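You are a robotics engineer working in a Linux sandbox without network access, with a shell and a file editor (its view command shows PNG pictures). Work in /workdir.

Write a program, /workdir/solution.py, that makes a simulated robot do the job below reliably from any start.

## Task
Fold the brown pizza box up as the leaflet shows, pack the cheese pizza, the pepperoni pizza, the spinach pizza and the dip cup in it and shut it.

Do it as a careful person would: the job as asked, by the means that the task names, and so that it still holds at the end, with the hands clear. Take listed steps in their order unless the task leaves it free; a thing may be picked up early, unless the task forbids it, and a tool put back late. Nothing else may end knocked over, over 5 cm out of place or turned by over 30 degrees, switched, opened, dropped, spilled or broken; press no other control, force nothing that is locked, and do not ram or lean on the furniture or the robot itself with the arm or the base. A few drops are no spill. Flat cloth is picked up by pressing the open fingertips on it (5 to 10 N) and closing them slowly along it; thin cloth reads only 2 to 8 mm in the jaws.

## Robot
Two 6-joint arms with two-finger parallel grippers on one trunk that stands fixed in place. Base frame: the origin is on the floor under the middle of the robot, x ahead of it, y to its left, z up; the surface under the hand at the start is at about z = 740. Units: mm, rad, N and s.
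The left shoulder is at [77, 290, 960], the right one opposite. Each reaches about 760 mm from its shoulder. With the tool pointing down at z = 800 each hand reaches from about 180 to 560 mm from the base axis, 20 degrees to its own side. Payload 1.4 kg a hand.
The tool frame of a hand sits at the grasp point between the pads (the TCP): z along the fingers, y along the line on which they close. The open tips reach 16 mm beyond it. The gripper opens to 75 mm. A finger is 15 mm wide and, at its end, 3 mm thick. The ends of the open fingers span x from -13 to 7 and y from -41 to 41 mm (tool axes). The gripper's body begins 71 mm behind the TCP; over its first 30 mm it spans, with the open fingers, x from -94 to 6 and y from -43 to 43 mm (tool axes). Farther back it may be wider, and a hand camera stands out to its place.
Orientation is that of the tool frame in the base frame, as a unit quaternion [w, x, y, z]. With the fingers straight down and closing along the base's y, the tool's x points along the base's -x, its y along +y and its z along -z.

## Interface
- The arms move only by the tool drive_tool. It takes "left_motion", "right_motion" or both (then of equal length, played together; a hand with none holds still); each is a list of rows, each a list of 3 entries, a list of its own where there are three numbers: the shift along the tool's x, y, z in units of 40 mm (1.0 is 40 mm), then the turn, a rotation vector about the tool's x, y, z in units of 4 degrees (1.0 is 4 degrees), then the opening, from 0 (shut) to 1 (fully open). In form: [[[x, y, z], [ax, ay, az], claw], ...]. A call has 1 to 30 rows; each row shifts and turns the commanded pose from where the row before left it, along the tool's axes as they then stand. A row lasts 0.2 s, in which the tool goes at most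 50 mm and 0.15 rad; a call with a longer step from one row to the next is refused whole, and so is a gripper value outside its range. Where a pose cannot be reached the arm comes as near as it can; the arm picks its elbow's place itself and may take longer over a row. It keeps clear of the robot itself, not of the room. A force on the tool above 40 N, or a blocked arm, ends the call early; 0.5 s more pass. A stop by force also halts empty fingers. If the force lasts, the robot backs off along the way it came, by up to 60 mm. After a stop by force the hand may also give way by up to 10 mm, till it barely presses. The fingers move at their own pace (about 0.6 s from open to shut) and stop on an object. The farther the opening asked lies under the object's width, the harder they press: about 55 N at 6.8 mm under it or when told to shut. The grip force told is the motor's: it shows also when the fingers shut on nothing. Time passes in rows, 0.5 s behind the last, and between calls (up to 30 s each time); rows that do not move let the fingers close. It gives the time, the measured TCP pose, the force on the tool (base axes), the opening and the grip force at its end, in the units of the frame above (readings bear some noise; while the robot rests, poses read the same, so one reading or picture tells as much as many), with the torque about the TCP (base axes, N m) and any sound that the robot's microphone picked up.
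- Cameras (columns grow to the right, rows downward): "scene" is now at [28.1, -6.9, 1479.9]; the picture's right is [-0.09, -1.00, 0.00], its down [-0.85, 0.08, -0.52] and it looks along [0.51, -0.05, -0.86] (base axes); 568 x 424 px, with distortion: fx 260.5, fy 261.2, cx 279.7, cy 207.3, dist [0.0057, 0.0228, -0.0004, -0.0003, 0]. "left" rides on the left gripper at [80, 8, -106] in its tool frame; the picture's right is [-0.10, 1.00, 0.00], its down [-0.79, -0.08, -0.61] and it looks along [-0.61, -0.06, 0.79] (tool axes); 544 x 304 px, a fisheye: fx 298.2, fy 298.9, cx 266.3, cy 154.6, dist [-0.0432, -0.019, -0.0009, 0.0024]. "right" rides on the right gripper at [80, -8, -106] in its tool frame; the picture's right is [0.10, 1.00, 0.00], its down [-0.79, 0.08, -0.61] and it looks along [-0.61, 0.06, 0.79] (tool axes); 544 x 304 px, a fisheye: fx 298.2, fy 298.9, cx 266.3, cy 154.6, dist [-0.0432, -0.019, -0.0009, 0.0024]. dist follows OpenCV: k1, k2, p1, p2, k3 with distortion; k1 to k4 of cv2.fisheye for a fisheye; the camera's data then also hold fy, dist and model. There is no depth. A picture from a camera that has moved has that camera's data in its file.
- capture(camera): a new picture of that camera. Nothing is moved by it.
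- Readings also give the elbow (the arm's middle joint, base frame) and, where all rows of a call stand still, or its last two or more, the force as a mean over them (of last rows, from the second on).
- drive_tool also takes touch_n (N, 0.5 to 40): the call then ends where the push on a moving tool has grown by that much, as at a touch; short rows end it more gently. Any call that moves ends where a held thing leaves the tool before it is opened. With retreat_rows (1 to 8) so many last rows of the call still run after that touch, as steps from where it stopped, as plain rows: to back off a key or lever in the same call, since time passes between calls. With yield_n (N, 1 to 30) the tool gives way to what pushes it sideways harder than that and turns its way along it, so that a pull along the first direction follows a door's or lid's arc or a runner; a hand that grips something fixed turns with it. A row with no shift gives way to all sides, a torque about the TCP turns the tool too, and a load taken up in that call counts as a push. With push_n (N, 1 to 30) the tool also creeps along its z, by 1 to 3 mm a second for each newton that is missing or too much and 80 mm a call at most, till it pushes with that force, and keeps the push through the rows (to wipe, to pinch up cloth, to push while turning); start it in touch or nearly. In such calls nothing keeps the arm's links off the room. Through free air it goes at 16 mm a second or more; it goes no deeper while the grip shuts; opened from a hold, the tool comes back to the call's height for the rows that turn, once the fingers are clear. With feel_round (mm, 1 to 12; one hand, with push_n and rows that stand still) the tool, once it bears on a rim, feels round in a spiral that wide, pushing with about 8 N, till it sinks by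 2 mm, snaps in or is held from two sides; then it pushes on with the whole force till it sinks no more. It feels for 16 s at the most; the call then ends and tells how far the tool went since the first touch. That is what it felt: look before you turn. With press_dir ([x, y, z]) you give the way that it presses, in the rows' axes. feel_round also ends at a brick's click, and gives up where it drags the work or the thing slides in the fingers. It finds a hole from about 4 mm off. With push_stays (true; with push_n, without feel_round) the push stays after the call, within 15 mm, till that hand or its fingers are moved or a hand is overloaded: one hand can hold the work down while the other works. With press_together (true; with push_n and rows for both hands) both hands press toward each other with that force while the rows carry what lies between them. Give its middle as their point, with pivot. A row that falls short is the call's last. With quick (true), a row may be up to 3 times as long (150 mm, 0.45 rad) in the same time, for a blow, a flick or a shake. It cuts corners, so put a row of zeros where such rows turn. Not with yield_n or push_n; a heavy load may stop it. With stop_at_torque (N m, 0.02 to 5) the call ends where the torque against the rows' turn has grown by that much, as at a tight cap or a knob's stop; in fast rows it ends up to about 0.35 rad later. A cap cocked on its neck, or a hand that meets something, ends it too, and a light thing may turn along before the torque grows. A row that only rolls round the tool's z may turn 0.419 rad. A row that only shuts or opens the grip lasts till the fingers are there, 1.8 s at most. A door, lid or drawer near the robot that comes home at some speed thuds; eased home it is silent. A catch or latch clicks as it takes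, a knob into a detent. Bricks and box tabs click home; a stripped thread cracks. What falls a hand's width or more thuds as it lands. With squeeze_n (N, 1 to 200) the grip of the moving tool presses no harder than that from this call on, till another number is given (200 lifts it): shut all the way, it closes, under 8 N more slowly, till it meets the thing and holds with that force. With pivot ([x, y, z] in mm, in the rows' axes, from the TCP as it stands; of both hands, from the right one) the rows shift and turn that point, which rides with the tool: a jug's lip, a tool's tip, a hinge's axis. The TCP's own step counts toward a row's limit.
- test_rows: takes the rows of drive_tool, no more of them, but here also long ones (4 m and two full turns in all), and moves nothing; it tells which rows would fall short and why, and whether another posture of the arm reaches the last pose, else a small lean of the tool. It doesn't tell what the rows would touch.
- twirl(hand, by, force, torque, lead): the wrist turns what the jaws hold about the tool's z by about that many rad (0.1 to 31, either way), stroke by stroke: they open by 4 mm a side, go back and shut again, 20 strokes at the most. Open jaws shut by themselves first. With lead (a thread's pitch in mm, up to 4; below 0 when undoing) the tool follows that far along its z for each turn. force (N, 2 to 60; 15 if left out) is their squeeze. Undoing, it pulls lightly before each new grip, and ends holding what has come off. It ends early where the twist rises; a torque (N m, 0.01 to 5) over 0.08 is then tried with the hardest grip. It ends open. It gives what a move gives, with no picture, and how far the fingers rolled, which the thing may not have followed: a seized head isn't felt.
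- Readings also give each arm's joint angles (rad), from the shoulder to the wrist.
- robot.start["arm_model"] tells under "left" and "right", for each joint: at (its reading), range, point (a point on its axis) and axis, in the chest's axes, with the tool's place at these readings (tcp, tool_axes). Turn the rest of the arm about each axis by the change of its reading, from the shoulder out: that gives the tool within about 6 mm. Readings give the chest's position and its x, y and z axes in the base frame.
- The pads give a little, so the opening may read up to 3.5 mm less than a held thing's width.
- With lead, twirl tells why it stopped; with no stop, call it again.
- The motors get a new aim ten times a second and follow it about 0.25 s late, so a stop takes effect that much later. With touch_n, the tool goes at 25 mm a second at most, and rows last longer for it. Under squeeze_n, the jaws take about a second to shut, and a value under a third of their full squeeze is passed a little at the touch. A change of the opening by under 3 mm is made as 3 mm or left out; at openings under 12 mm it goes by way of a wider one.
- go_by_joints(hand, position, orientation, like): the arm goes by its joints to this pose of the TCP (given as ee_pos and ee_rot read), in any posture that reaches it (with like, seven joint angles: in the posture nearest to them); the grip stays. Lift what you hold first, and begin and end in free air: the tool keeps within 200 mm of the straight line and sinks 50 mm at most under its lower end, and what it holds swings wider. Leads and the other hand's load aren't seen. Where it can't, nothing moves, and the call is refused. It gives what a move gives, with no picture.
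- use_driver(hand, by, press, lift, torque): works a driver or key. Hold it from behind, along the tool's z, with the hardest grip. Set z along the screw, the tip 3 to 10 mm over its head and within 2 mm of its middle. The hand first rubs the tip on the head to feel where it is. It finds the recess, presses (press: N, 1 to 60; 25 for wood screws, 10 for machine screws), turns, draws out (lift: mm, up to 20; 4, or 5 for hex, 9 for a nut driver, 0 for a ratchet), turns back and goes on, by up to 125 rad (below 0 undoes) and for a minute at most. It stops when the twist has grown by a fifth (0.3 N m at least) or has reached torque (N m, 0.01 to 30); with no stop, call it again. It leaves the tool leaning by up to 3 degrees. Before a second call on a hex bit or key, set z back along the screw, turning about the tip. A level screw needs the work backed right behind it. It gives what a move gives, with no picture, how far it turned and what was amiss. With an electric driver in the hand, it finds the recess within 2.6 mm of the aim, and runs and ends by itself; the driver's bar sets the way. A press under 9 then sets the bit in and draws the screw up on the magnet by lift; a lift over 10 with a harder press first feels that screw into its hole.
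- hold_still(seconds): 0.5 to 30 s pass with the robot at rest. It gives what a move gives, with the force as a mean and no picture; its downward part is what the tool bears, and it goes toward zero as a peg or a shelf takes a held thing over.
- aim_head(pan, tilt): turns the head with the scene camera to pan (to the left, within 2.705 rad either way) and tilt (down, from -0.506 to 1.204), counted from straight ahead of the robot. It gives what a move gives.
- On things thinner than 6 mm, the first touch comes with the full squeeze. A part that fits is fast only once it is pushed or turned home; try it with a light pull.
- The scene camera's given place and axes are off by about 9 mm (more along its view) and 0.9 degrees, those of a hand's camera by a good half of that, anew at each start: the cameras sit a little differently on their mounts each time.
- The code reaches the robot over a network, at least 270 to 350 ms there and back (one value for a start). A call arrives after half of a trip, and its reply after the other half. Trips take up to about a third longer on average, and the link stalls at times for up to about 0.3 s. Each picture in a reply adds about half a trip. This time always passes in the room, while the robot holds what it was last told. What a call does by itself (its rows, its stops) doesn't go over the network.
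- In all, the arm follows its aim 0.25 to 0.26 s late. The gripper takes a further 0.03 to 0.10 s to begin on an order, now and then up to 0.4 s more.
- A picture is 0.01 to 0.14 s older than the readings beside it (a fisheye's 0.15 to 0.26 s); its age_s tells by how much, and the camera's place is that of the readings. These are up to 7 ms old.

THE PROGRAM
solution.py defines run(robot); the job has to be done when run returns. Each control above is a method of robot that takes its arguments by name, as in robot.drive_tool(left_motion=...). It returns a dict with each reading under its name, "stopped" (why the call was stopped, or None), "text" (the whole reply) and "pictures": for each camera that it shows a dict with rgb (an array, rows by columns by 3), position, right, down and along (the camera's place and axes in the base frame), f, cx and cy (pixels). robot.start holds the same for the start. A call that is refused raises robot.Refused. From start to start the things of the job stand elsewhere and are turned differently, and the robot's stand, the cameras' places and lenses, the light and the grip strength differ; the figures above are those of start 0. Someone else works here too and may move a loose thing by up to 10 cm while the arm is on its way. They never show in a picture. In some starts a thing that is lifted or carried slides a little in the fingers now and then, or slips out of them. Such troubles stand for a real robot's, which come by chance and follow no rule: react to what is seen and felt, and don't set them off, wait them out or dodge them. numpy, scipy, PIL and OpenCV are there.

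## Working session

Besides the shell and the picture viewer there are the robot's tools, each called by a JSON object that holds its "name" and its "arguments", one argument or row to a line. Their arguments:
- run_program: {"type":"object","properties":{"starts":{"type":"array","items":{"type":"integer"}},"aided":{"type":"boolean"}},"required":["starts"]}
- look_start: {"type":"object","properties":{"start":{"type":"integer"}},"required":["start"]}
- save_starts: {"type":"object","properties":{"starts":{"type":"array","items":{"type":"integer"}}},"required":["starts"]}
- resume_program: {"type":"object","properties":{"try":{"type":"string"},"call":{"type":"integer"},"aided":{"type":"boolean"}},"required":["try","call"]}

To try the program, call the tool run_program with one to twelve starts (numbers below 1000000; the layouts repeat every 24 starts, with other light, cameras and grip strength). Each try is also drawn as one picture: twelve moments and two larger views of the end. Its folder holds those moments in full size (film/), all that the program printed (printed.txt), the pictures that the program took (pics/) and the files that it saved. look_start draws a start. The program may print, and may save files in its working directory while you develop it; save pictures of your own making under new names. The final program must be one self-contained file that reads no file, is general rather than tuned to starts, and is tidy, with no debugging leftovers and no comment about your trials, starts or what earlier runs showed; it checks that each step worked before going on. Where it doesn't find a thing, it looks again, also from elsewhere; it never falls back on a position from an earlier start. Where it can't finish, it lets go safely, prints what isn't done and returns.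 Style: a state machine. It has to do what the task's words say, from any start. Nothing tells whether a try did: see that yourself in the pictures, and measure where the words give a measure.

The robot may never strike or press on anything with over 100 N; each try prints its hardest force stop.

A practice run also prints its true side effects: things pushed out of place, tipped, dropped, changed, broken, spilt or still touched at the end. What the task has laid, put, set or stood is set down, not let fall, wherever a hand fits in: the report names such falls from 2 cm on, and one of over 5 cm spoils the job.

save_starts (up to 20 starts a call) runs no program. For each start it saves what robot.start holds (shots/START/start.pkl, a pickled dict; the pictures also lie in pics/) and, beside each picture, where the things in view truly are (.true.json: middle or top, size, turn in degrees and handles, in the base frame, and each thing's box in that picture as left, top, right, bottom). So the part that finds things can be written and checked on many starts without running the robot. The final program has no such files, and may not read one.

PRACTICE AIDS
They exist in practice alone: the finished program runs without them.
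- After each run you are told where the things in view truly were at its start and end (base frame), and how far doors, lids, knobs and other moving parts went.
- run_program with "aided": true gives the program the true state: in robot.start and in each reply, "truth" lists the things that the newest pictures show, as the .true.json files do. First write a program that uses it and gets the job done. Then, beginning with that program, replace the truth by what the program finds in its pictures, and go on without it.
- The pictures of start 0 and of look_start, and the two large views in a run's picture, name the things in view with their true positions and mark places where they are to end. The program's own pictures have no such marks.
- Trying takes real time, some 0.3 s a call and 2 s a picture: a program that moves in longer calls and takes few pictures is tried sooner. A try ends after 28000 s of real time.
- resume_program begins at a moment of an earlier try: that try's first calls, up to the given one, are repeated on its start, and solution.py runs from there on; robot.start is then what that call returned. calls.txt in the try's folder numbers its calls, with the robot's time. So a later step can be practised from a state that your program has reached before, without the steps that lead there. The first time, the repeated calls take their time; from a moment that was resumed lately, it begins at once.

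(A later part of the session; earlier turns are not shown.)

```bash
cd /workdir; ls; ls src dev; wc -l src/*.py dev/*.py; cat runs/058_start4/detail.txt | tail -40
```

```text
dev
pics
runs
shots
solution.py
src
start0
dev:
D.npy
b.sh
base.py
bot.py
box.py
cam.py
crop.py
e1.py
e10.py
e11.py
e2.py
e3.py
e4.py
e5.py
e6.py
e7.py
e8.py
e9.py
fake.py
fitguard.py
fitpair.py
fitpair2.py
fitpair3.py
fitpair4.py
fitpair5.py
hook.py
kin.py
last.sh
lib0.py
mk.sh
model.py
mont.py
off.py
p.sh

src:
a_geometry.py
b_arm.py
c_box.py
d_vision.py
e_rig.py
f_hands.py
g_job.py
    60 src/a_geometry.py
    99 src/b_arm.py
   117 src/c_box.py
   194 src/d_vision.py
   300 src/e_rig.py
   325 src/f_hands.py
   157 src/g_job.py
    20 dev/base.py
   118 dev/bot.py
   134 dev/box.py
    33 dev/cam.py
    11 dev/crop.py
    25 dev/e1.py
    17 dev/e10.py
    18 dev/e11.py
    23 dev/e2.py
    24 dev/e3.py
    23 dev/e4.py
    22 dev/e5.py
    27 dev/e6.py
    21 dev/e7.py
    25 dev/e8.py
    28 dev/e9.py
    37 dev/fake.py
    44 dev/fitguard.py
    38 dev/fitpair.py
    12 dev/fitpair2.py
    25 dev/fitpair3.py
    25 dev/fitpair4.py
     8 dev/fitpair5.py
    76 dev/hook.py
    46 dev/kin.py
    43 dev/lib0.py
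     1 dev/model.py
    16 dev/mont.py
    22 dev/off.py
  2214 total
#393 land r aim [-35. 250.   8.] off [-0.5  1.4  3.8] f [0. 0. 0.] load [ 1.7  1.2 -0.7] F [-0.2  0.2  2.3] w 0.0 
#394 land r aim [-35. 250.   2.] off [0.7 1.4 6.8] f [0. 0. 0.] load [ 3.3  2.1 -4.7] F [-2.7 -3.8  7.4] w 0.0 
#395 press r aim [-35.  250.    8.8] off [-0.8  0.8 -2.7] f [  0.    0.  -16.8] load [ -0.6  -0.7 -15.2] F [ 0.7  3.6 13.4] w 0.0 
#396 press r aim [-35.  250.    6.1] off [-3.3 -3.  -5.1] f [  0.   0. -28.] load [ -0.1  -0.  -25.3] F [-2.4 -0.  24.7] w 0.0 
#397 press r aim [-35. 250.   1.] off [-4.  -4.  -3.2] f [  0.   0. -28.] load [  1.7   0.8 -28. ] F [-2.7  0.2 27.3] w 0.0 
#399 land l aim [135.7 215.    5. ] off [0.9 0.3 4.2] f [0. 0. 0.] load [ 1.2 -0.4 -6.8] F [-1.1 -0.4  2.7] w 74.5 
#400 land l aim [135.7 215.   -1. ] off [-0.   0.7  2.6] f [0. 0. 0.] load [ 1.  -0.4 -4.4] F [-0.9  0.7  0.6] w 74.5 
#401 land l aim [135.7 215.   -2.7] off [0.2 0.2 3.3] f [0. 0. 0.] load [ 0.9 -0.3 -5.5] F [0.1 0.1 0.9] w 74.5 
#402 land l aim [135.7 215.   -4.4] off [-0.   0.6  3.6] f [0. 0. 0.] load [ 1.2 -0.4 -6. ] F [-7.1  2.2  3.7] w 74.5 
#403 land l aim [135.7 215.   -6.1] off [-0.   0.5  4.9] f [0. 0. 0.] load [ 1.4 -0.4 -7.8] F [-8.4  3.7  5.1] w 74.5 
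#404 land l aim [135.7 215.   -7.8] off [0.1 0.7 6. ] f [0. 0. 0.] load [ 1.6 -0.5 -9.3] F [ 5.1 -0.9 10.3] w 74.3 
#405 bend l aim [135.9 214.9  -1.5] off [-0.9  0.7  0.1] f [ 0.  0. -7.] load [ 0.9 -0.4 -8.4] F [-2.4 -0.5  7.2] w 74.5 
#405 bend r aim [-35. 250.   1.] off [-3.8 -4.1 -3.5] f [  0.   0. -28.] load [  1.8   0.7 -28.5] F [-4.2 -1.6 27. ] w 0.0 
#407 bend l aim [127.9 214.9  -1.5] off [-8.4  1.5 -2.8] f [-20.    4.3  -7. ] load [-18.1   4.5  -4.6] F [ 9.4 -1.5  9.1] w 75.0 
#407 bend r aim [-35. 250.   1.] off [ 1.4 -5.2 -0.6] f [ 12.   -2.6 -28. ] load [ 10.1  -2.  -24.7] F [-13.6   2.6  27.9] w 0.0 
#409 bend l aim [135.9 214.9  11.1] off [-2.3 -2.1  2. ] f [0. 0. 0.] load [ 1.   0.7 -3. ] F [-8.1  2.3  0.2] w 74.5 
#409 bend r aim [-35. 250.   1.] off [-3.7 -4.3 -4. ] f [  0.   0. -28.] load [  1.5   0.8 -27.9] F [-4.5 -2.9 27.5] w 0.0 
#411 bend l aim [136.3 214.9  -1.5] off [-5.  -0.7  0.4] f [ 0.  0. -7.] load [ 1.1  0.5 -8.1] F [ 2.6 -1.9  7.4] w 74.3 
#411 bend r aim [-35. 250.   1.] off [-3.6 -4.2 -3.9] f [  0.   0. -28.] load [  1.5   0.9 -27.8] F [-3.8 -1.8 27.4] w 0.0 
#413 bend l aim [127.4 214.9  -1.5] off [-2.  -2.8 -0.8] f [-10.1   2.2  -7. ] load [-9.1  3.1 -6.3] F [ 9.  -2.9  8.5] w 75.0 
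#413 bend r aim [-35. 250.   1.] off [-1.3 -4.6 -2.4] f [  6.1  -1.3 -28. ] load [  6.1  -0.5 -26.6] F [-9.1 -1.6 26.6] w 0.0 
#415 bend l aim [109.9 214.9  24.3] off [ 8.  -3.2 -1.4] f [-6.3  1.5  2.9] load [-7.9  2.   6.4] F [13.5 -3.3 -4.5] w 75.0 
#415 bend r aim [-35. 250.   1.] off [-2.4 -4.8 -3.3] f [  3.8  -0.9 -28. ] load [  4.6  -0.1 -27.4] F [-8.2 -2.3 27.6] w 0.0 
#417 bend l aim [ 62.5 214.9  14.8] off [-46.3  17.6  -9.1] f [ -7.6   2.7 -14.3] load [ 0.9 -0.2 -0.4] F [ 5.1 -1.4 -1.7] w 33.3 
#417 bend r aim [-35. 250.   1.] off [-1.6 -4.9 -2.6] f [  4.6  -1.6 -28. ] load [  4.6  -0.9 -26.7] F [-8.   2.1 27.4] w 0.0 
#419 bend l aim [ 62.5 214.9  14.8] off [-4.  -1.1 -1.7] f [0. 0. 0.] load [1.2 0.5 2.1] F [-0.7  0.  -2.3] w 33.3 
#419 bend r aim [-35. 250.   1.] off [-3.4 -4.2 -3.2] f [  0.   0. -28.] load [  1.3   0.8 -27.9] F [-3.6  0.6 27.5] w 0.0 
```

```bash
cd /workdir; cat src/a_geometry.py src/b_arm.py src/c_box.py
```

```text
"""Folds the brown pizza box up, packs three pizzas and the dip cup in it and shuts it. Units: mm, N, degrees unless named rad."""
import itertools
import re
from dataclasses import dataclass, field, replace

import cv2
import numpy as np
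from scipy.spatial.distance import cdist
from scipy.spatial.transform import Rotation

X, Y, Z = np.eye(3)
HANDS = ('left', 'right')
TABLE = 740.


class Trouble(Exception):
    """A step did not go as it should."""


def V(*values):
    return np.array(values, float)


def norm(v):
    return np.linalg.norm(v, axis=-1)


def unit(v):
    v = np.asarray(v, float)
    return v / (norm(v)[..., None] + 1e-12)


def spin(axis, rad):
    """Rotation matrices about one axis, for an angle or an array of angles."""
    k = np.cross(np.eye(3), unit(axis))
    rad = np.asarray(rad, float)[..., None, None]
    return np.eye(3) + np.sin(rad) * k + (1 - np.cos(rad)) * (k @ k)


def rot(axis, degrees):
    return spin(axis, np.radians(degrees))


def rotvec(R):
    return Rotation.from_matrix(R).as_rotvec()


def rotmat(w):
    return Rotation.from_rotvec(w).as_matrix()


def apply(R, v):
    return (R @ np.asarray(v, float)[..., None])[..., 0]


def frame(z, x):
    """Axes with z as given and x as near to the given x as can be."""
    z = unit(z)
    x = unit(x - z * np.dot(x, z))
    return np.c_[x, np.cross(z, x), z]


# ---------------------------------------------------------------- the arms' geometry

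WRIST = V(-44, 0, -166)                          # where the last two joint axes meet, in tool axes
TIPS = V(2, 0, 16)                               # the end of the shut fingers
STIFFNESS = V(290, 400, 260, 20, 18, 8)          # of the joints, N m / rad
LOWEST = np.radians([-150, -88, 22, -88, -88, -118])
HIGHEST = np.radians([150, 118, 175, 88, 88, 118])


class Arm:
    """Closed-form kinematics of one arm. Joints: swing, shoulder, elbow, wrist pitch, wrist tilt, roll (rad); all take arrays."""
    UPPER, FORE, DROP, BEND = 264., 252.2, 74., np.radians(13.77)

    def __init__(self, side):
        self.side = side
        self.base = V(60, 300 * side, 960)

    def links(self, q):
        """Axes of the upper arm, forearm, wrist link and tool, and the places of shoulder, elbow, wrist pitch, wrist and TCP."""
        q = np.moveaxis(np.asarray(q, float), -1, 0)
        swing = spin(Z, q[0])
        upper, fore, drop = (swing @ spin(Y, a) for a in (q[1], q[1] + q[2] - self.BEND, q[1] + q[2] + q[3]))
        tool = drop @ spin(X, q[4]) @ spin(Z, q[5])
        shoulder = self.base + 20 * swing[..., 0]
        elbow = shoulder + self.UPPER * upper[..., 2]
        pitch = elbow + self.FORE * fore[..., 2]
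        wrist = pitch + self.DROP * drop[..., 2]
        return (upper, fore, drop, tool), (shoulder, elbow, pitch, wrist, wrist - tool @ WRIST)

    def pose(self, q):
        axes, places = self.links(q)
        return places[4], axes[3]

    def joints(self, p, R):
        """Joint angles for a pose of the TCP; NaN where it is too far."""
        w = p + R @ WRIST - self.base
        swing = np.arctan2(w[..., 1], w[..., 0])
        M = spin(Z, -swing) @ R
        pitch = np.arctan2(M[..., 0, 2], M[..., 2, 2]) % (2 * np.pi)
        out, up = np.hypot(w[..., 0], w[..., 1]) - 20 - self.DROP * np.sin(pitch), w[..., 2] - self.DROP * np.cos(pitch)
        c = (out ** 2 + up ** 2 - self.UPPER ** 2 - self.FORE ** 2) / (2 * self.UPPER * self.FORE)
        bend = np.arccos(np.where(abs(c) <= 1, c, np.nan))
        shoulder = np.arctan2(out, up) - np.arctan2(self.FORE * np.sin(bend), self.UPPER + self.FORE * np.cos(bend))
        elbow = bend + self.BEND
        return np.stack([swing, shoulder, elbow, pitch - shoulder - elbow, -np.arcsin(np.clip(M[..., 1, 2], -1, 1)),
                         np.arctan2(M[..., 1, 0], M[..., 1, 1])], -1)

    def jacobian(self, q, point):
        """How a point of the tool moves (mm) and how the tool turns (rad) for each rad of each joint."""
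        (upper, _, drop, tool), (shoulder, elbow, pitch, wrist, _) = self.links(q)
        axes = np.array([Z, upper[:, 1], upper[:, 1], upper[:, 1], drop[:, 0], tool[:, 2]])
        return np.r_[np.cross(axes, point - np.array([self.base, shoulder, elbow, pitch, wrist, wrist])).T, axes.T]

    def balls(self, q, grip, table):
        """Centres and radii of the balls in a table like GUARD."""
        (_, fore, drop, tool), (_, _, pitch, wrist, tcp) = self.links(q)
        link = np.tile(table[:, 0].astype(int), 2)
        half = table[:, 1:4] + np.outer(table[:, 5] * grip, Y)
        axes, origins = np.stack([tool, drop, fore], -3), np.stack([tcp, wrist, pitch], -2)
        return origins[..., link, :] + apply(axes[..., link, :, :], np.r_[half, half * [1, -1, 1]]), np.tile(table[:, 4], 2)


# Pairs of balls, left and right of a link (0 tool, 1 wrist link, 2 forearm): link, x, y, z, radius, more y with open fingers.
# GUARD is what the robot keeps clear of itself, HULL what must not touch the room; HULL leaves out the fingers' ENDS.
GUARD = V([0, -16, 3, 5, 6, 37], [0, -9, 21, -21, 4, 37], [0, 1, 28, -61, 4, 37], [0, -87, 22, -58, 11, 36], [0, -94, 19, -83, 6, 5],
          [0, -20, 41, -96, 4, 0], [0, -46, 0, -156, 31, 2], [0, 89, 0, -131, 8, 0], [0, 86, 7, -108, 5, 0], [0, 28, 10, -117, 2, 0],
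          [1, -74, 7, 7, 25, 0], [1, -12, 5, -34, 35, 0], [1, 16, 18, -4, 12, 0], [1, -71, 4, -21, 28, 0],
          [2, 1, 6, 4, 43, 0], [2, 21, 17, -4, 26, 0], [2, 12, 6, -46, 23, 0], [2, -18, 0, -41, 40, 0], [2, -28, 0, -104, 34, 0],
          [2, -33, 7, -150, 33, 0], [2, -47, 36, -210, 53, 0], [2, -3, 30, -252, 49, 0])
HULL = V([0, -20, 4, -12, 3, 37], [0, 0, 4, -12, 6, 37], [0, -10, 9, -30, 6, 37], [0, -45, 8, -42, 5, 37], [0, 0, 18, -50, 7, 37],
         [0, -40, 18, -60, 7, 37], [0, -88, 12, -66, 7, 28], [0, -85, 35, -82, 10, 0], [0, -44, 35, -82, 10, 0], [0, -3, 35, -82, 10, 0],
         [0, -44, 10, -120, 28, 0], [0, 80, 12, -108, 24, 0], [0, 40, 10, -108, 14, 0], *GUARD[10:19])
ENDS = V([0, 0, 2, 11, 6, 37], [0, -10, 2, 4, 6, 37])


def gap(a, b):
    """The least gap between the balls a (with any leading axes) and all of the balls b."""
    distances = cdist(a[0].reshape(-1, 3), b[0].reshape(-1, 3)) - np.broadcast_to(b[1], b[0].shape[:-1]).ravel()
    return (distances.min(1).reshape(a[0].shape[:-1]) - a[1]).min(-1)


def body_gap(balls):
    """The least gap to the plate that carries the arms and to their mounts."""
    (x, y, z), radii = np.moveaxis(balls[0], -1, 0), balls[1]
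    plate = np.hypot(np.maximum(x - 164, 0), np.maximum(abs(z - 831) - 37, 0))
    mounts = np.hypot(np.maximum(np.hypot(x - 60, abs(y) - 300) - 69, 0), np.maximum(abs(z - 930) - 60, 0))
    return (np.minimum(plate, mounts) - radii).min(-1)


def plumb(way, tool_way=X, tip=TIPS):
    """Tool axes that put this point of the tool straight below the wrist, with that axis of the tool toward that way."""
    return frame(-Z, way) @ frame(tip - WRIST, tool_way).T


def slack(q):
    """Degrees left to the nearest joint limit; very negative out of reach."""
    return np.nan_to_num(np.degrees(np.minimum(q - LOWEST, HIGHEST - q).min(-1)), nan=-999)


# ---------------------------------------------------------------- the box

CARD = 3.


def mirrored(half):
    return half + [(-x, y) for x, y in half[::-1]]


def blank():
    """The panels: parent, a point of the crease, the way out from it, outline. Flat, from the base's middle, y toward the lid."""
    panels = {'base': (None, (0, 0), (0, 1), mirrored([(91.5, -96.6), (91.5, 96.6)])),
              'front wall': ('base', (0, -96.6), (0, -1), mirrored([(93, -144.5), (93, -96.6)])),
              'wall top': ('front wall', (0, -144.5), (0, -1), mirrored([(89, -151.5), (89, -144.5)])),
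              'inner wall': ('wall top', (0, -151.5), (0, -1), mirrored([(86.4, -195.7), (89, -151.5)])),
              'back wall': ('base', (0, 96.6), (0, 1), mirrored([(92, 96.6), (92, 144.4)])),
              'lid': ('back wall', (0, 144.4), (0, 1), mirrored([(87, 144.4), (87, 327.7)])),
              'flap': ('lid', (0, 327.7), (0, 1), mirrored([(82.5, 327.7), (70.7, 367)]))}
    for end, sign in (('near ', -1), ('far ', 1)):
        for name, parent, at, out, outline in (
                ('side', 'base', (91.5, 0), (1, 0), [(91.5, -93), (140, -93), (140, 93), (91.5, 93)]),
                ('front ear', end + 'side', (0, -93), (0, -1), [(94.5, -151.7), (128, -151.7), (138, -131), (138, -93), (94.5, -93)]),
                ('back ear', end + 'side', (0, 93), (0, 1), [(94.5, 93), (138, 93), (138, 130), (128, 148), (94.5, 148)]),
                ('tab', 'inner wall', (0, -195.7), (0, -1), [(34, -198.7), (66, -198.7), (68, -195.7), (32, -195.7)]),
                ('wing', 'lid', (87, 0), (1, 0), [(87, 150), (97, 152), (108, 161), (119, 177), (127.7, 198), (127.7, 304.5), (87, 321.3)])):
            panels[end + name] = (parent, (sign * at[0], at[1]), (sign * out[0], out[1]), [(sign * x, y) for x, y in outline[::sign]])
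    return {name: (parent, V(*at, 0), V(*out, 0), V(*outline)) for name, (parent, at, out, outline) in panels.items()}


PANELS = blank()
NAMES = list(PANELS)


def within(name, flat):
    """Which of the flat points lie on that panel."""
    corners = PANELS[name][3]
    sides = np.roll(corners, -1, 0) - corners
    return ((flat[:, None, 1] - corners[:, 1]) * sides[:, 0] - (flat[:, None, 0] - corners[:, 0]) * sides[:, 1] > 0).all(1)


def borders(pitch=4.):
    """Points along the panels' borders: panel, place, direction, outward normal, and whether it is a cut edge."""
    rows = []
    for i, name in enumerate(NAMES):
        corners = PANELS[name][3]
        for a, b in zip(corners, np.roll(corners, -1, 0)):
            t, n = unit(b - a), int(norm(b - a) / pitch)
            rows += [(i, *(a + (b - a) * (k + .5) / n), 0, *t, 0, t[1], -t[0], 0) for k in range(n)]
    rows = np.array(rows)
    cut = ~np.any([within(name, rows[:, 1:4] + .3 * rows[:, 7:]) for name in NAMES], 0)
    return rows[:, 0].astype(int), rows[:, 1:4], rows[:, 4:7], rows[:, 7:], cut


class Box:
    """Where the box's base lies and how far each crease is folded. Its x points away from the robot, its y to the lid."""
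    OWNER, POINT, ALONG, OUT, CUT = borders()

    def __init__(self, x, y, yaw, lid_side, angles=None):
        self.centre, self.yaw, self.lid_side = V(x, y, TABLE), yaw, lid_side
        self.angles = dict(angles or dict.fromkeys(NAMES, 0.))

    def moved(self, x, y, yaw):
        return Box(x, y, yaw, self.lid_side, self.angles)

    def folded(self, angles):
        return Box(*self.centre[:2], self.yaw, self.lid_side, {**self.angles, **angles})

    @property
    def axes(self):
        return rot(Z, self.yaw) * [1, self.lid_side, 1]

    def at(self, x, y, z=0.):
        return self.centre + self.axes @ V(x, y, z)

    def frames(self):
        """For each panel the axes and origin that take it from the flat blank to its place."""
        frames = {None: (self.axes, self.centre + Z * CARD / 2)}
        for name, (parent, at, out, _) in PANELS.items():
            (R, origin), fold = frames[parent], rot(np.cross(out, Z), self.angles[name])
            frames[name] = (R @ fold, origin + R @ (at - fold @ at))
        return [frames[name] for name in NAMES]

    def place(self, name, flat):
        """Where a point of a panel is; flat z counts from the card's middle toward the box's inside."""
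        R, origin = self.frames()[NAMES.index(name)]
        return origin + R @ flat

    def ways(self, name):
        """A panel's way out from its crease, and its normal toward the box's inside."""
        R = self.frames()[NAMES.index(name)][0]
        return R @ PANELS[name][2], R[:, 2]

    def rim(self):
        """The border points in place, with their direction, outward normal and their panel's normal."""
        R, origin = (np.array(part)[self.OWNER] for part in zip(*self.frames()))
        return apply(R, self.POINT) + origin, apply(R, self.ALONG), apply(R, self.OUT), R[:, :, 2]

    def balls(self):
        """Small balls all over the panels that stand up."""
        points = [self.rim()[0][::2]]
        for (R, origin), (*_, corners) in zip(self.frames(), PANELS.values()):
            grid = np.stack(np.meshgrid(*(np.arange(a + 12, b, 24) for a, b in zip(corners.min(0), corners.max(0)))), -1)
            points.append(origin + grid.reshape(-1, 2) @ R[:, :2].T)
        points = np.concatenate(points)
        return np.r_[[self.centre], points[points[:, 2] > TABLE + 5]], 2.

    def hits(self, eye, points):
        """For each point and panel, the share of the way from the eye to the point at which that ray meets the panel."""
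        share = np.full((len(points), len(NAMES)), np.inf)
        for i, (R, origin) in enumerate(self.frames()):
            start, ray = (eye - origin) @ R, (points - eye) @ R
            k = -start[2] / np.where(abs(ray[:, 2]) < 1e-6, 1e-6, ray[:, 2])
            met = within(NAMES[i], start + ray * k[:, None]) & (k > 0)
            share[met, i] = k[met]
        return share
```

```bash
cd /workdir; cat src/e_rig.py
```

```text
# ---------------------------------------------------------------- the robot

@dataclass(frozen=True)
class Aim:
    """Where a point of the tool is truly to be, how the tool is to stand, its opening, the force that the point is to exert
    and the most that the jaws may press."""
    point: np.ndarray
    R: np.ndarray
    grip: float = 0.
    tip: np.ndarray = field(default_factory=TIPS.copy)
    force: np.ndarray = field(default_factory=V(0, 0, 0).copy)
    squeeze: float = 25.

    def but(self, **changes):
        return replace(self, **changes)

    def shifted(self, by, **changes):
        return replace(self, point=self.point + by, **changes)

    def by_tip(self, tip):
        """The same pose, told by another point of the tool."""
        return replace(self, point=self.point + self.R @ (tip - self.tip), tip=tip)

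    def towards(self, other, share):
        mix = lambda a, b: a + (b - a) * share
        return Aim(mix(self.point, other.point), rotmat(rotvec(other.R @ self.R.T) * share) @ self.R, mix(self.grip, other.grip),
                   mix(self.tip, other.tip), mix(self.force, other.force), other.squeeze)


class Hand:
    """One arm with what is known of its errors: joints (6, degrees), place (3) and the camera's turn on its mount (3)."""

    def __init__(self, name, start):
        self.name = name
        self.arm = Arm(1 if name == 'left' else -1)
        self.errors = np.zeros(12)
        self.read(start)
        view, (p, R) = View(start['pictures'][name]), self.arm.pose(self.q)
        self.mount = R.T @ (view.p - p), R.T @ view.R
        self.shift = np.zeros(3)
        self.sent, self.aim = self.q, self.now(grip=1.)

    def read(self, reply):
        if self.name + '_ee_pos' in reply:
            R = Rotation.from_quat(np.roll(reply[self.name + '_ee_rot'], -1)).as_matrix()
            self.q = self.arm.joints(V(*reply[self.name + '_ee_pos']), R)
            self.force, self.width = V(*reply[self.name + '_force']), reply[self.name + '_width']

    def true_pose(self, q):
        p, R = self.arm.pose(q + np.radians(self.errors[:6]))
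        return p + self.errors[6:9], R

    def now(self, tip=TIPS, grip=None):
        """Where the hand truly is."""
        p, R = self.true_pose(self.q)
        return Aim(p + R @ tip, R, self.aim.grip if grip is None else grip, tip)

    def joints(self, point, R, tip):
        """The readings at which the tool truly stands so."""
        return self.arm.joints(point - R @ tip - self.errors[6:9], R) - np.radians(self.errors[:6])

    def command(self, aim):
        """The joints to ask for: beyond the aim by as much as they give way under its force."""
        q = self.joints(aim.point, aim.R, aim.tip)
        return q + aim.force @ self.arm.jacobian(q, aim.point)[:3] / 1000 / STIFFNESS

    def load(self):
        """The force that the steered point exerts, from how far the joints give way."""
        friction = V(.5, 1.5, 1.2, .14, .12, .07)
        levers = self.arm.jacobian(self.q, self.now(self.aim.tip).point)[:3].T / 1000
        return np.linalg.lstsq(levers / friction[:, None], STIFFNESS * (self.sent - self.q) / friction, rcond=None)[0]

    def balls(self, q, grip, table):
        """The balls of GUARD, where the robot takes them to be, or those of another table, where they truly are."""
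        if table is GUARD:
            return self.arm.balls(q, grip, table)
        centres, radii = self.arm.balls(q + np.radians(self.errors[:6]), grip, table)
        return centres + self.errors[6:9], radii

    def sweep(self, aims):
        """What the robot keeps clear for this hand through these aims."""
        balls = [self.balls(q, aim.grip, GUARD) for aim in aims for q in (self.command(aim), self.joints(aim.point, aim.R, aim.tip))]
        return np.array([centres for centres, _ in balls]), balls[0][1]

    def place_camera(self, view):
        """Sets a view of this hand where its camera truly is; gives how it depends on the errors."""
        q = self.arm.joints(*self.carrier(view))
        p, R = self.true_pose(q)
        R = R @ rotmat(np.radians(self.errors[9:]))
        view.p, view.R = p + R @ (self.mount[0] + self.shift), R @ self.mount[1]
        by_joints = self.arm.jacobian(q, view.p) * np.repeat([np.pi / 180, 1], 3)[:, None]
        return np.c_[by_joints, np.eye(6, 3), np.r_[np.radians(np.cross(R.T, view.p - p).T), R]]

    def carrier(self, view):
        """The pose that the tool read when a view was taken."""
        R = view.given[1] @ self.mount[1].T
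        return view.given[0] - R @ self.mount[0], R

    def camera_shift(self, view):
        view.p, view.R = view.given
        shift = view.camera_shift(*self.carrier(view))
        self.place_camera(view)
        return shift


class Rig:
    """Moves the hands and takes pictures. Each picture of the box refines, in one Kalman filter, the errors of both arms (12 each),
    those of the scene camera (6) and the box's place (3)."""

    def __init__(self, robot):
        self.robot = robot
        self.hands = [Hand(name, robot.start) for name in HANDS]
        self.scene_errors = np.zeros(6)
        self.doubt = np.diag(np.r_[np.tile([.7, 1, 1.2, 2.5, 2.5, 2.5, 7, 6, 4, .4, .4, .4], 2), 7, 7, 10, .6, .6, .6, 0, 0, 0] ** 2)
        self.box, self.clicks = None, 0
        self.table_edge, self.leaflet_edge = 200., 600.

    def other(self, hand):
        return self.hands[1 - self.hands.index(hand)]

    def note(self, reply):
        for hand in self.hands:
            hand.read(reply)
        self.clicks += str(reply.get('heard')).count('click')
        return reply

    # Motion

    def play(self, paths, still=0, carries=False, **options):
        """Plays equally long lists of (joints, opening), one for each hand that moves. The robot stops where card that lay
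        between the fingers leaves them; that matters only to a hand that carries."""
        if min(slack(q) for path in paths.values() for q, _ in path) < -21:
            raise Trouble('a pose is out of reach')
        rows, steps = {hand: [] for hand in paths}, []
        for index, step in enumerate(zip(*(path + path[-1:] * still for path in paths.values()))):
            ends = [hand.arm.pose(np.array([hand.sent, q])) for hand, (q, _) in zip(paths, step)]
            n = int(max(max(norm(p[1] - p[0]) / 45, norm(rotvec(R[0].T @ R[1])) / .14) for p, R in ends)) + 1
            steps += [index] * n
            for hand, (q, grip) in zip(paths, step):
                p, R = hand.arm.pose(np.linspace(hand.sent, q, n + 1))
                rows[hand] += [[(R[k].T @ (p[k + 1] - p[k]) / 40).round(9).tolist(), (np.degrees(rotvec(R[k].T @ R[k + 1])) / 4).round(9).tolist(),
                                float(np.clip(grip, 0, 1))] for k in range(n)]
                hand.sent = q
        for first in range(0, len(steps), 30):
            reply = self.note(self.robot.drive_tool(**{hand.name + '_motion': part[first:first + 30] for hand, part in rows.items()}, **options))
            if reply['stopped'] or 'short' in reply['text']:
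                for hand in paths:
                    hand.sent, hand.aim = hand.q, hand.now(grip=hand.width / 75)
                row = re.search(r'row (\d+).*held thing', reply['stopped'] or '')
                if carries or not row:
                    raise Trouble(f'a move ended early: {reply["stopped"] or reply["text"]}')
                say('goes on after', reply['stopped'])
                rest = {hand: path[min(steps[first + int(row[1]) - 1], len(path) - 1):] for hand, path in paths.items()}
                return self.play(rest, still, **options)

    def follow(self, plans, speed=20., still=1, **options):
        """Takes each hand along straight lines through its aims; speed is in mm a row."""
        paths, last = {hand: [] for hand in plans}, {hand: hand.aim.by_tip(aims[0].tip) for hand, aims in plans.items()}
        for step in zip(*plans.values()):
            n = int(max(max(norm(b.point - a.point) / speed, norm(rotvec(a.R.T @ b.R)) / .12, norm(b.force - a.force) / 4)
                        for a, b in zip(last.values(), step)) - 1e-6) + 1
            for hand, goal in zip(plans, step):
                aims = [last[hand].towards(goal, (k + 1) / n) for k in range(n)]
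                paths[hand] += [(hand.command(aim), aim.grip) for aim in aims]
                last[hand] = goal
        self.play(paths, still, **options)
        for hand, aim in last.items():
            hand.aim = aim

    def move(self, hand, *aims, **options):
        self.follow({hand: aims}, **options)

    def wait(self, seconds):
        self.note(self.robot.hold_still(seconds=seconds))

    def clearance(self, hand, q, grip, panels=None):
        """The least gap of the hand, but for its fingertips, to the robot's body, the table, the leaflet and the panels' balls."""
        centres, radii = hull = hand.balls(q, grip, HULL)
        x, height = centres[..., 0], centres[..., 2] - TABLE
        leaflet = np.maximum(self.leaflet_edge + .2 * height - x, height - 300)
        gaps = np.minimum(body_gap(hand.arm.balls(q, grip, GUARD[:19])) - 8, (np.minimum(height, leaflet) - radii).min(-1))
        if panels is not None:
            gaps = np.minimum(gaps, gap(hull, panels))
        return np.where(slack(q) > 1, gaps, -999)

    def rise(self, hand, aim, height):
        """Joints on the way from an aim up to that height of the fingertips, drawing in where reach ends."""
        climb = max(height - aim.by_tip(TIPS).point[2], 0)
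        inward, way, drawn = unit((hand.arm.base - aim.point) * [1, 1, 0]), [], 0
        for up in np.linspace(0, climb, int(climb / 25) + 2):
            while slack(q := hand.joints(aim.point + up * Z + drawn * inward, aim.R, aim.tip)) < 1 and drawn < min(up, 120):
                drawn += 3
            way.append(q)
        return way

    def route(self, hand, goal):
        """The joints of a way through free air to the goal, the index at which the opening changes, and its least gap."""
        other, side, best = self.other(hand), hand.arm.side, (None, 0, -np.inf)
        beside, panels = other.balls(other.sent, other.aim.grip, GUARD), self.box and self.box.balls()
        for height, swing in sorted(itertools.product((50, 80, 115, 160, 220, 290), (0, .15, .3, .5)), key=lambda way: way[0] + 400 * way[1]):
            up, down = self.rise(hand, hand.aim, TABLE + height), self.rise(hand, goal, TABLE + height)
            ends = [q + np.eye(6)[0] * side * np.clip(.8 - side * q[0], 0, swing) for q in (up[-1], down[-1])]
            across = np.r_[np.linspace(up[-1], ends[0], 5), np.linspace(*ends, 24)[1:-1], np.linspace(ends[1], down[-1], 5)]
            if not np.isfinite(across).all():
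                continue
            tips = hand.balls(across, goal.grip, ENDS)
            least = min(self.clearance(hand, across, goal.grip, panels).min(), tips[0][..., 2].min() - TABLE - 30,
                        gap(tips, panels).min() - 4 if panels else np.inf,
                        gap(hand.balls(np.r_[across, down], goal.grip, GUARD), beside).min() - 14,
                        gap(hand.balls(np.array(up[1:]), hand.aim.grip, GUARD), beside).min() - 10)
            if least > best[2] + 1:
                best = np.r_[up, across[1:-1], down[::-1]], len(up), least
            if least > 8:
                break
        return best

    def travel(self, hand, goal, **options):
        """Goes up, across and down to the goal, gently at both ends."""
        way, turn, least = self.route(hand, goal)
        if least < -3:
            raise Trouble(f'no free way for the {hand.name} hand')
        p, R = hand.arm.pose(way)
        lengths = np.maximum(norm(np.diff(p, axis=0)) / 40, norm(rotvec(R[1:] @ R[:-1].transpose(0, 2, 1))) / .13)
        marks = np.r_[0, np.cumsum(lengths + 1e-6)]
        n = int(marks[-1]) + 4
        steps = np.minimum(np.minimum(np.arange(1, n + 1) / 2, np.arange(n, 0, -1) / 4), 1)
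        path = [(V(*(np.interp(at, marks, joint) for joint in way.T)), hand.aim.grip if at < marks[turn - 1] - 1e-3 else goal.grip)
                for at in np.cumsum(steps) / steps.sum() * marks[-1]]
        self.play({hand: path}, still=2, **options)
        hand.aim = goal

    def park(self, hand, afresh=False):
        """Takes a hand out to its side; afresh also makes the robot's command and this one agree again."""
        goal = Aim(V(300, 550 * hand.arm.side, 940), frame(-Z, -X), 1.)
        if norm(hand.aim.point - goal.point) > 25:
            self.travel(hand, goal)
        if afresh:
            hand.sent = hand.command(goal)
            p, R = hand.arm.pose(hand.sent)
            self.note(self.robot.go_by_joints(hand=hand.name, position=p.tolist(), orientation=np.roll(Rotation.from_matrix(R).as_quat(), 1).tolist()))

    # Pictures

    def view(self, hand=None):
        """A new picture from a hand, or from the scene camera, with how its place depends on the filter's state."""
        name = hand.name if hand else 'scene'
        view = View(self.note(self.robot.capture(camera=name))['pictures'][name])
        view.depends = np.zeros((6, len(self.doubt)))
        if hand:
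            first = 12 * self.hands.index(hand)
            view.given = view.p, view.R
            view.depends[:, first:first + 12] = hand.place_camera(view)
        else:
            view.p, view.R = view.p + self.scene_errors[:3], rotmat(np.radians(self.scene_errors[3:])) @ view.R
            view.depends[:, 24:30] = np.eye(6)
        view.noise = np.diag(np.repeat([1.2, .3] if hand else [3, .3], 3) ** 2)
        return view

    def unsettle(self, mm, degrees):
        """Notes that the box may have moved by about so much."""
        self.doubt[30:, 30:] += np.diag(V(mm, mm, degrees) ** 2)

    def fit(self, view, free=(), skip=(), least=.6):
        """Refines the state, and the free creases, by a view of the box. Tells whether the box is there as thought."""
        H = view.depends.copy()
        H[:3, 30:] = -np.c_[X, Y, np.radians(np.cross(Z, view.p - self.box.centre))]
        H[5, 32] = -1
        expected, box, place = H @ self.doubt @ H.T + view.noise, self.box.folded({}), (view.p, view.R)
        far = 2.5 * view.f[0] * (np.sqrt(expected[0, 0] + expected[1, 1]) / (view.p[2] - TABLE) + np.radians(np.sqrt(expected[5, 5])) / 2)
        share, move, left = view.register(box, expected, free, skip, [r for r in (48, 32, 20, 12, 7, 4, 3) if r <= max(far, 7)])
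        view.share = share
        if share < least:
            view.p, view.R = place
            return False
        self.box = box
        self.correct(H, expected, move, left)
        turn = rot(Z, self.box.yaw - box.yaw)
        view.p, view.R = self.box.centre + turn @ (view.p - box.centre), turn @ view.R
        return True

    def felt(self, hand, height):
        """Refines the state by a touch of the steered point at a known height."""
        point, H, first = hand.now(hand.aim.tip).point, np.zeros((1, len(self.doubt))), 12 * self.hands.index(hand)
        H[0, first:first + 9] = *np.radians(hand.arm.jacobian(hand.q, point)[2]), *Z
        if abs(height - point[2]) < 6:
            self.correct(H, H @ self.doubt @ H.T + 1, V(height - point[2]), 0)

    def correct(self, H, expected, found, left):
        gain = self.doubt @ H.T @ np.linalg.inv(expected)
        change = gain @ found
        self.doubt = self.doubt - gain @ (expected - left) @ gain.T
        for hand, part in zip(self.hands, (change[:12], change[12:24])):
            q = hand.joints(hand.aim.point, hand.aim.R, hand.aim.tip)
            hand.errors = hand.errors + part
            p, R = hand.true_pose(q)
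            hand.aim = hand.aim.but(point=p + R @ hand.aim.tip, R=R)
        self.scene_errors = self.scene_errors + change[24:30]
        self.box = self.box.moved(*(self.box.centre[:2] + change[30:32]), self.box.yaw + change[32])
```

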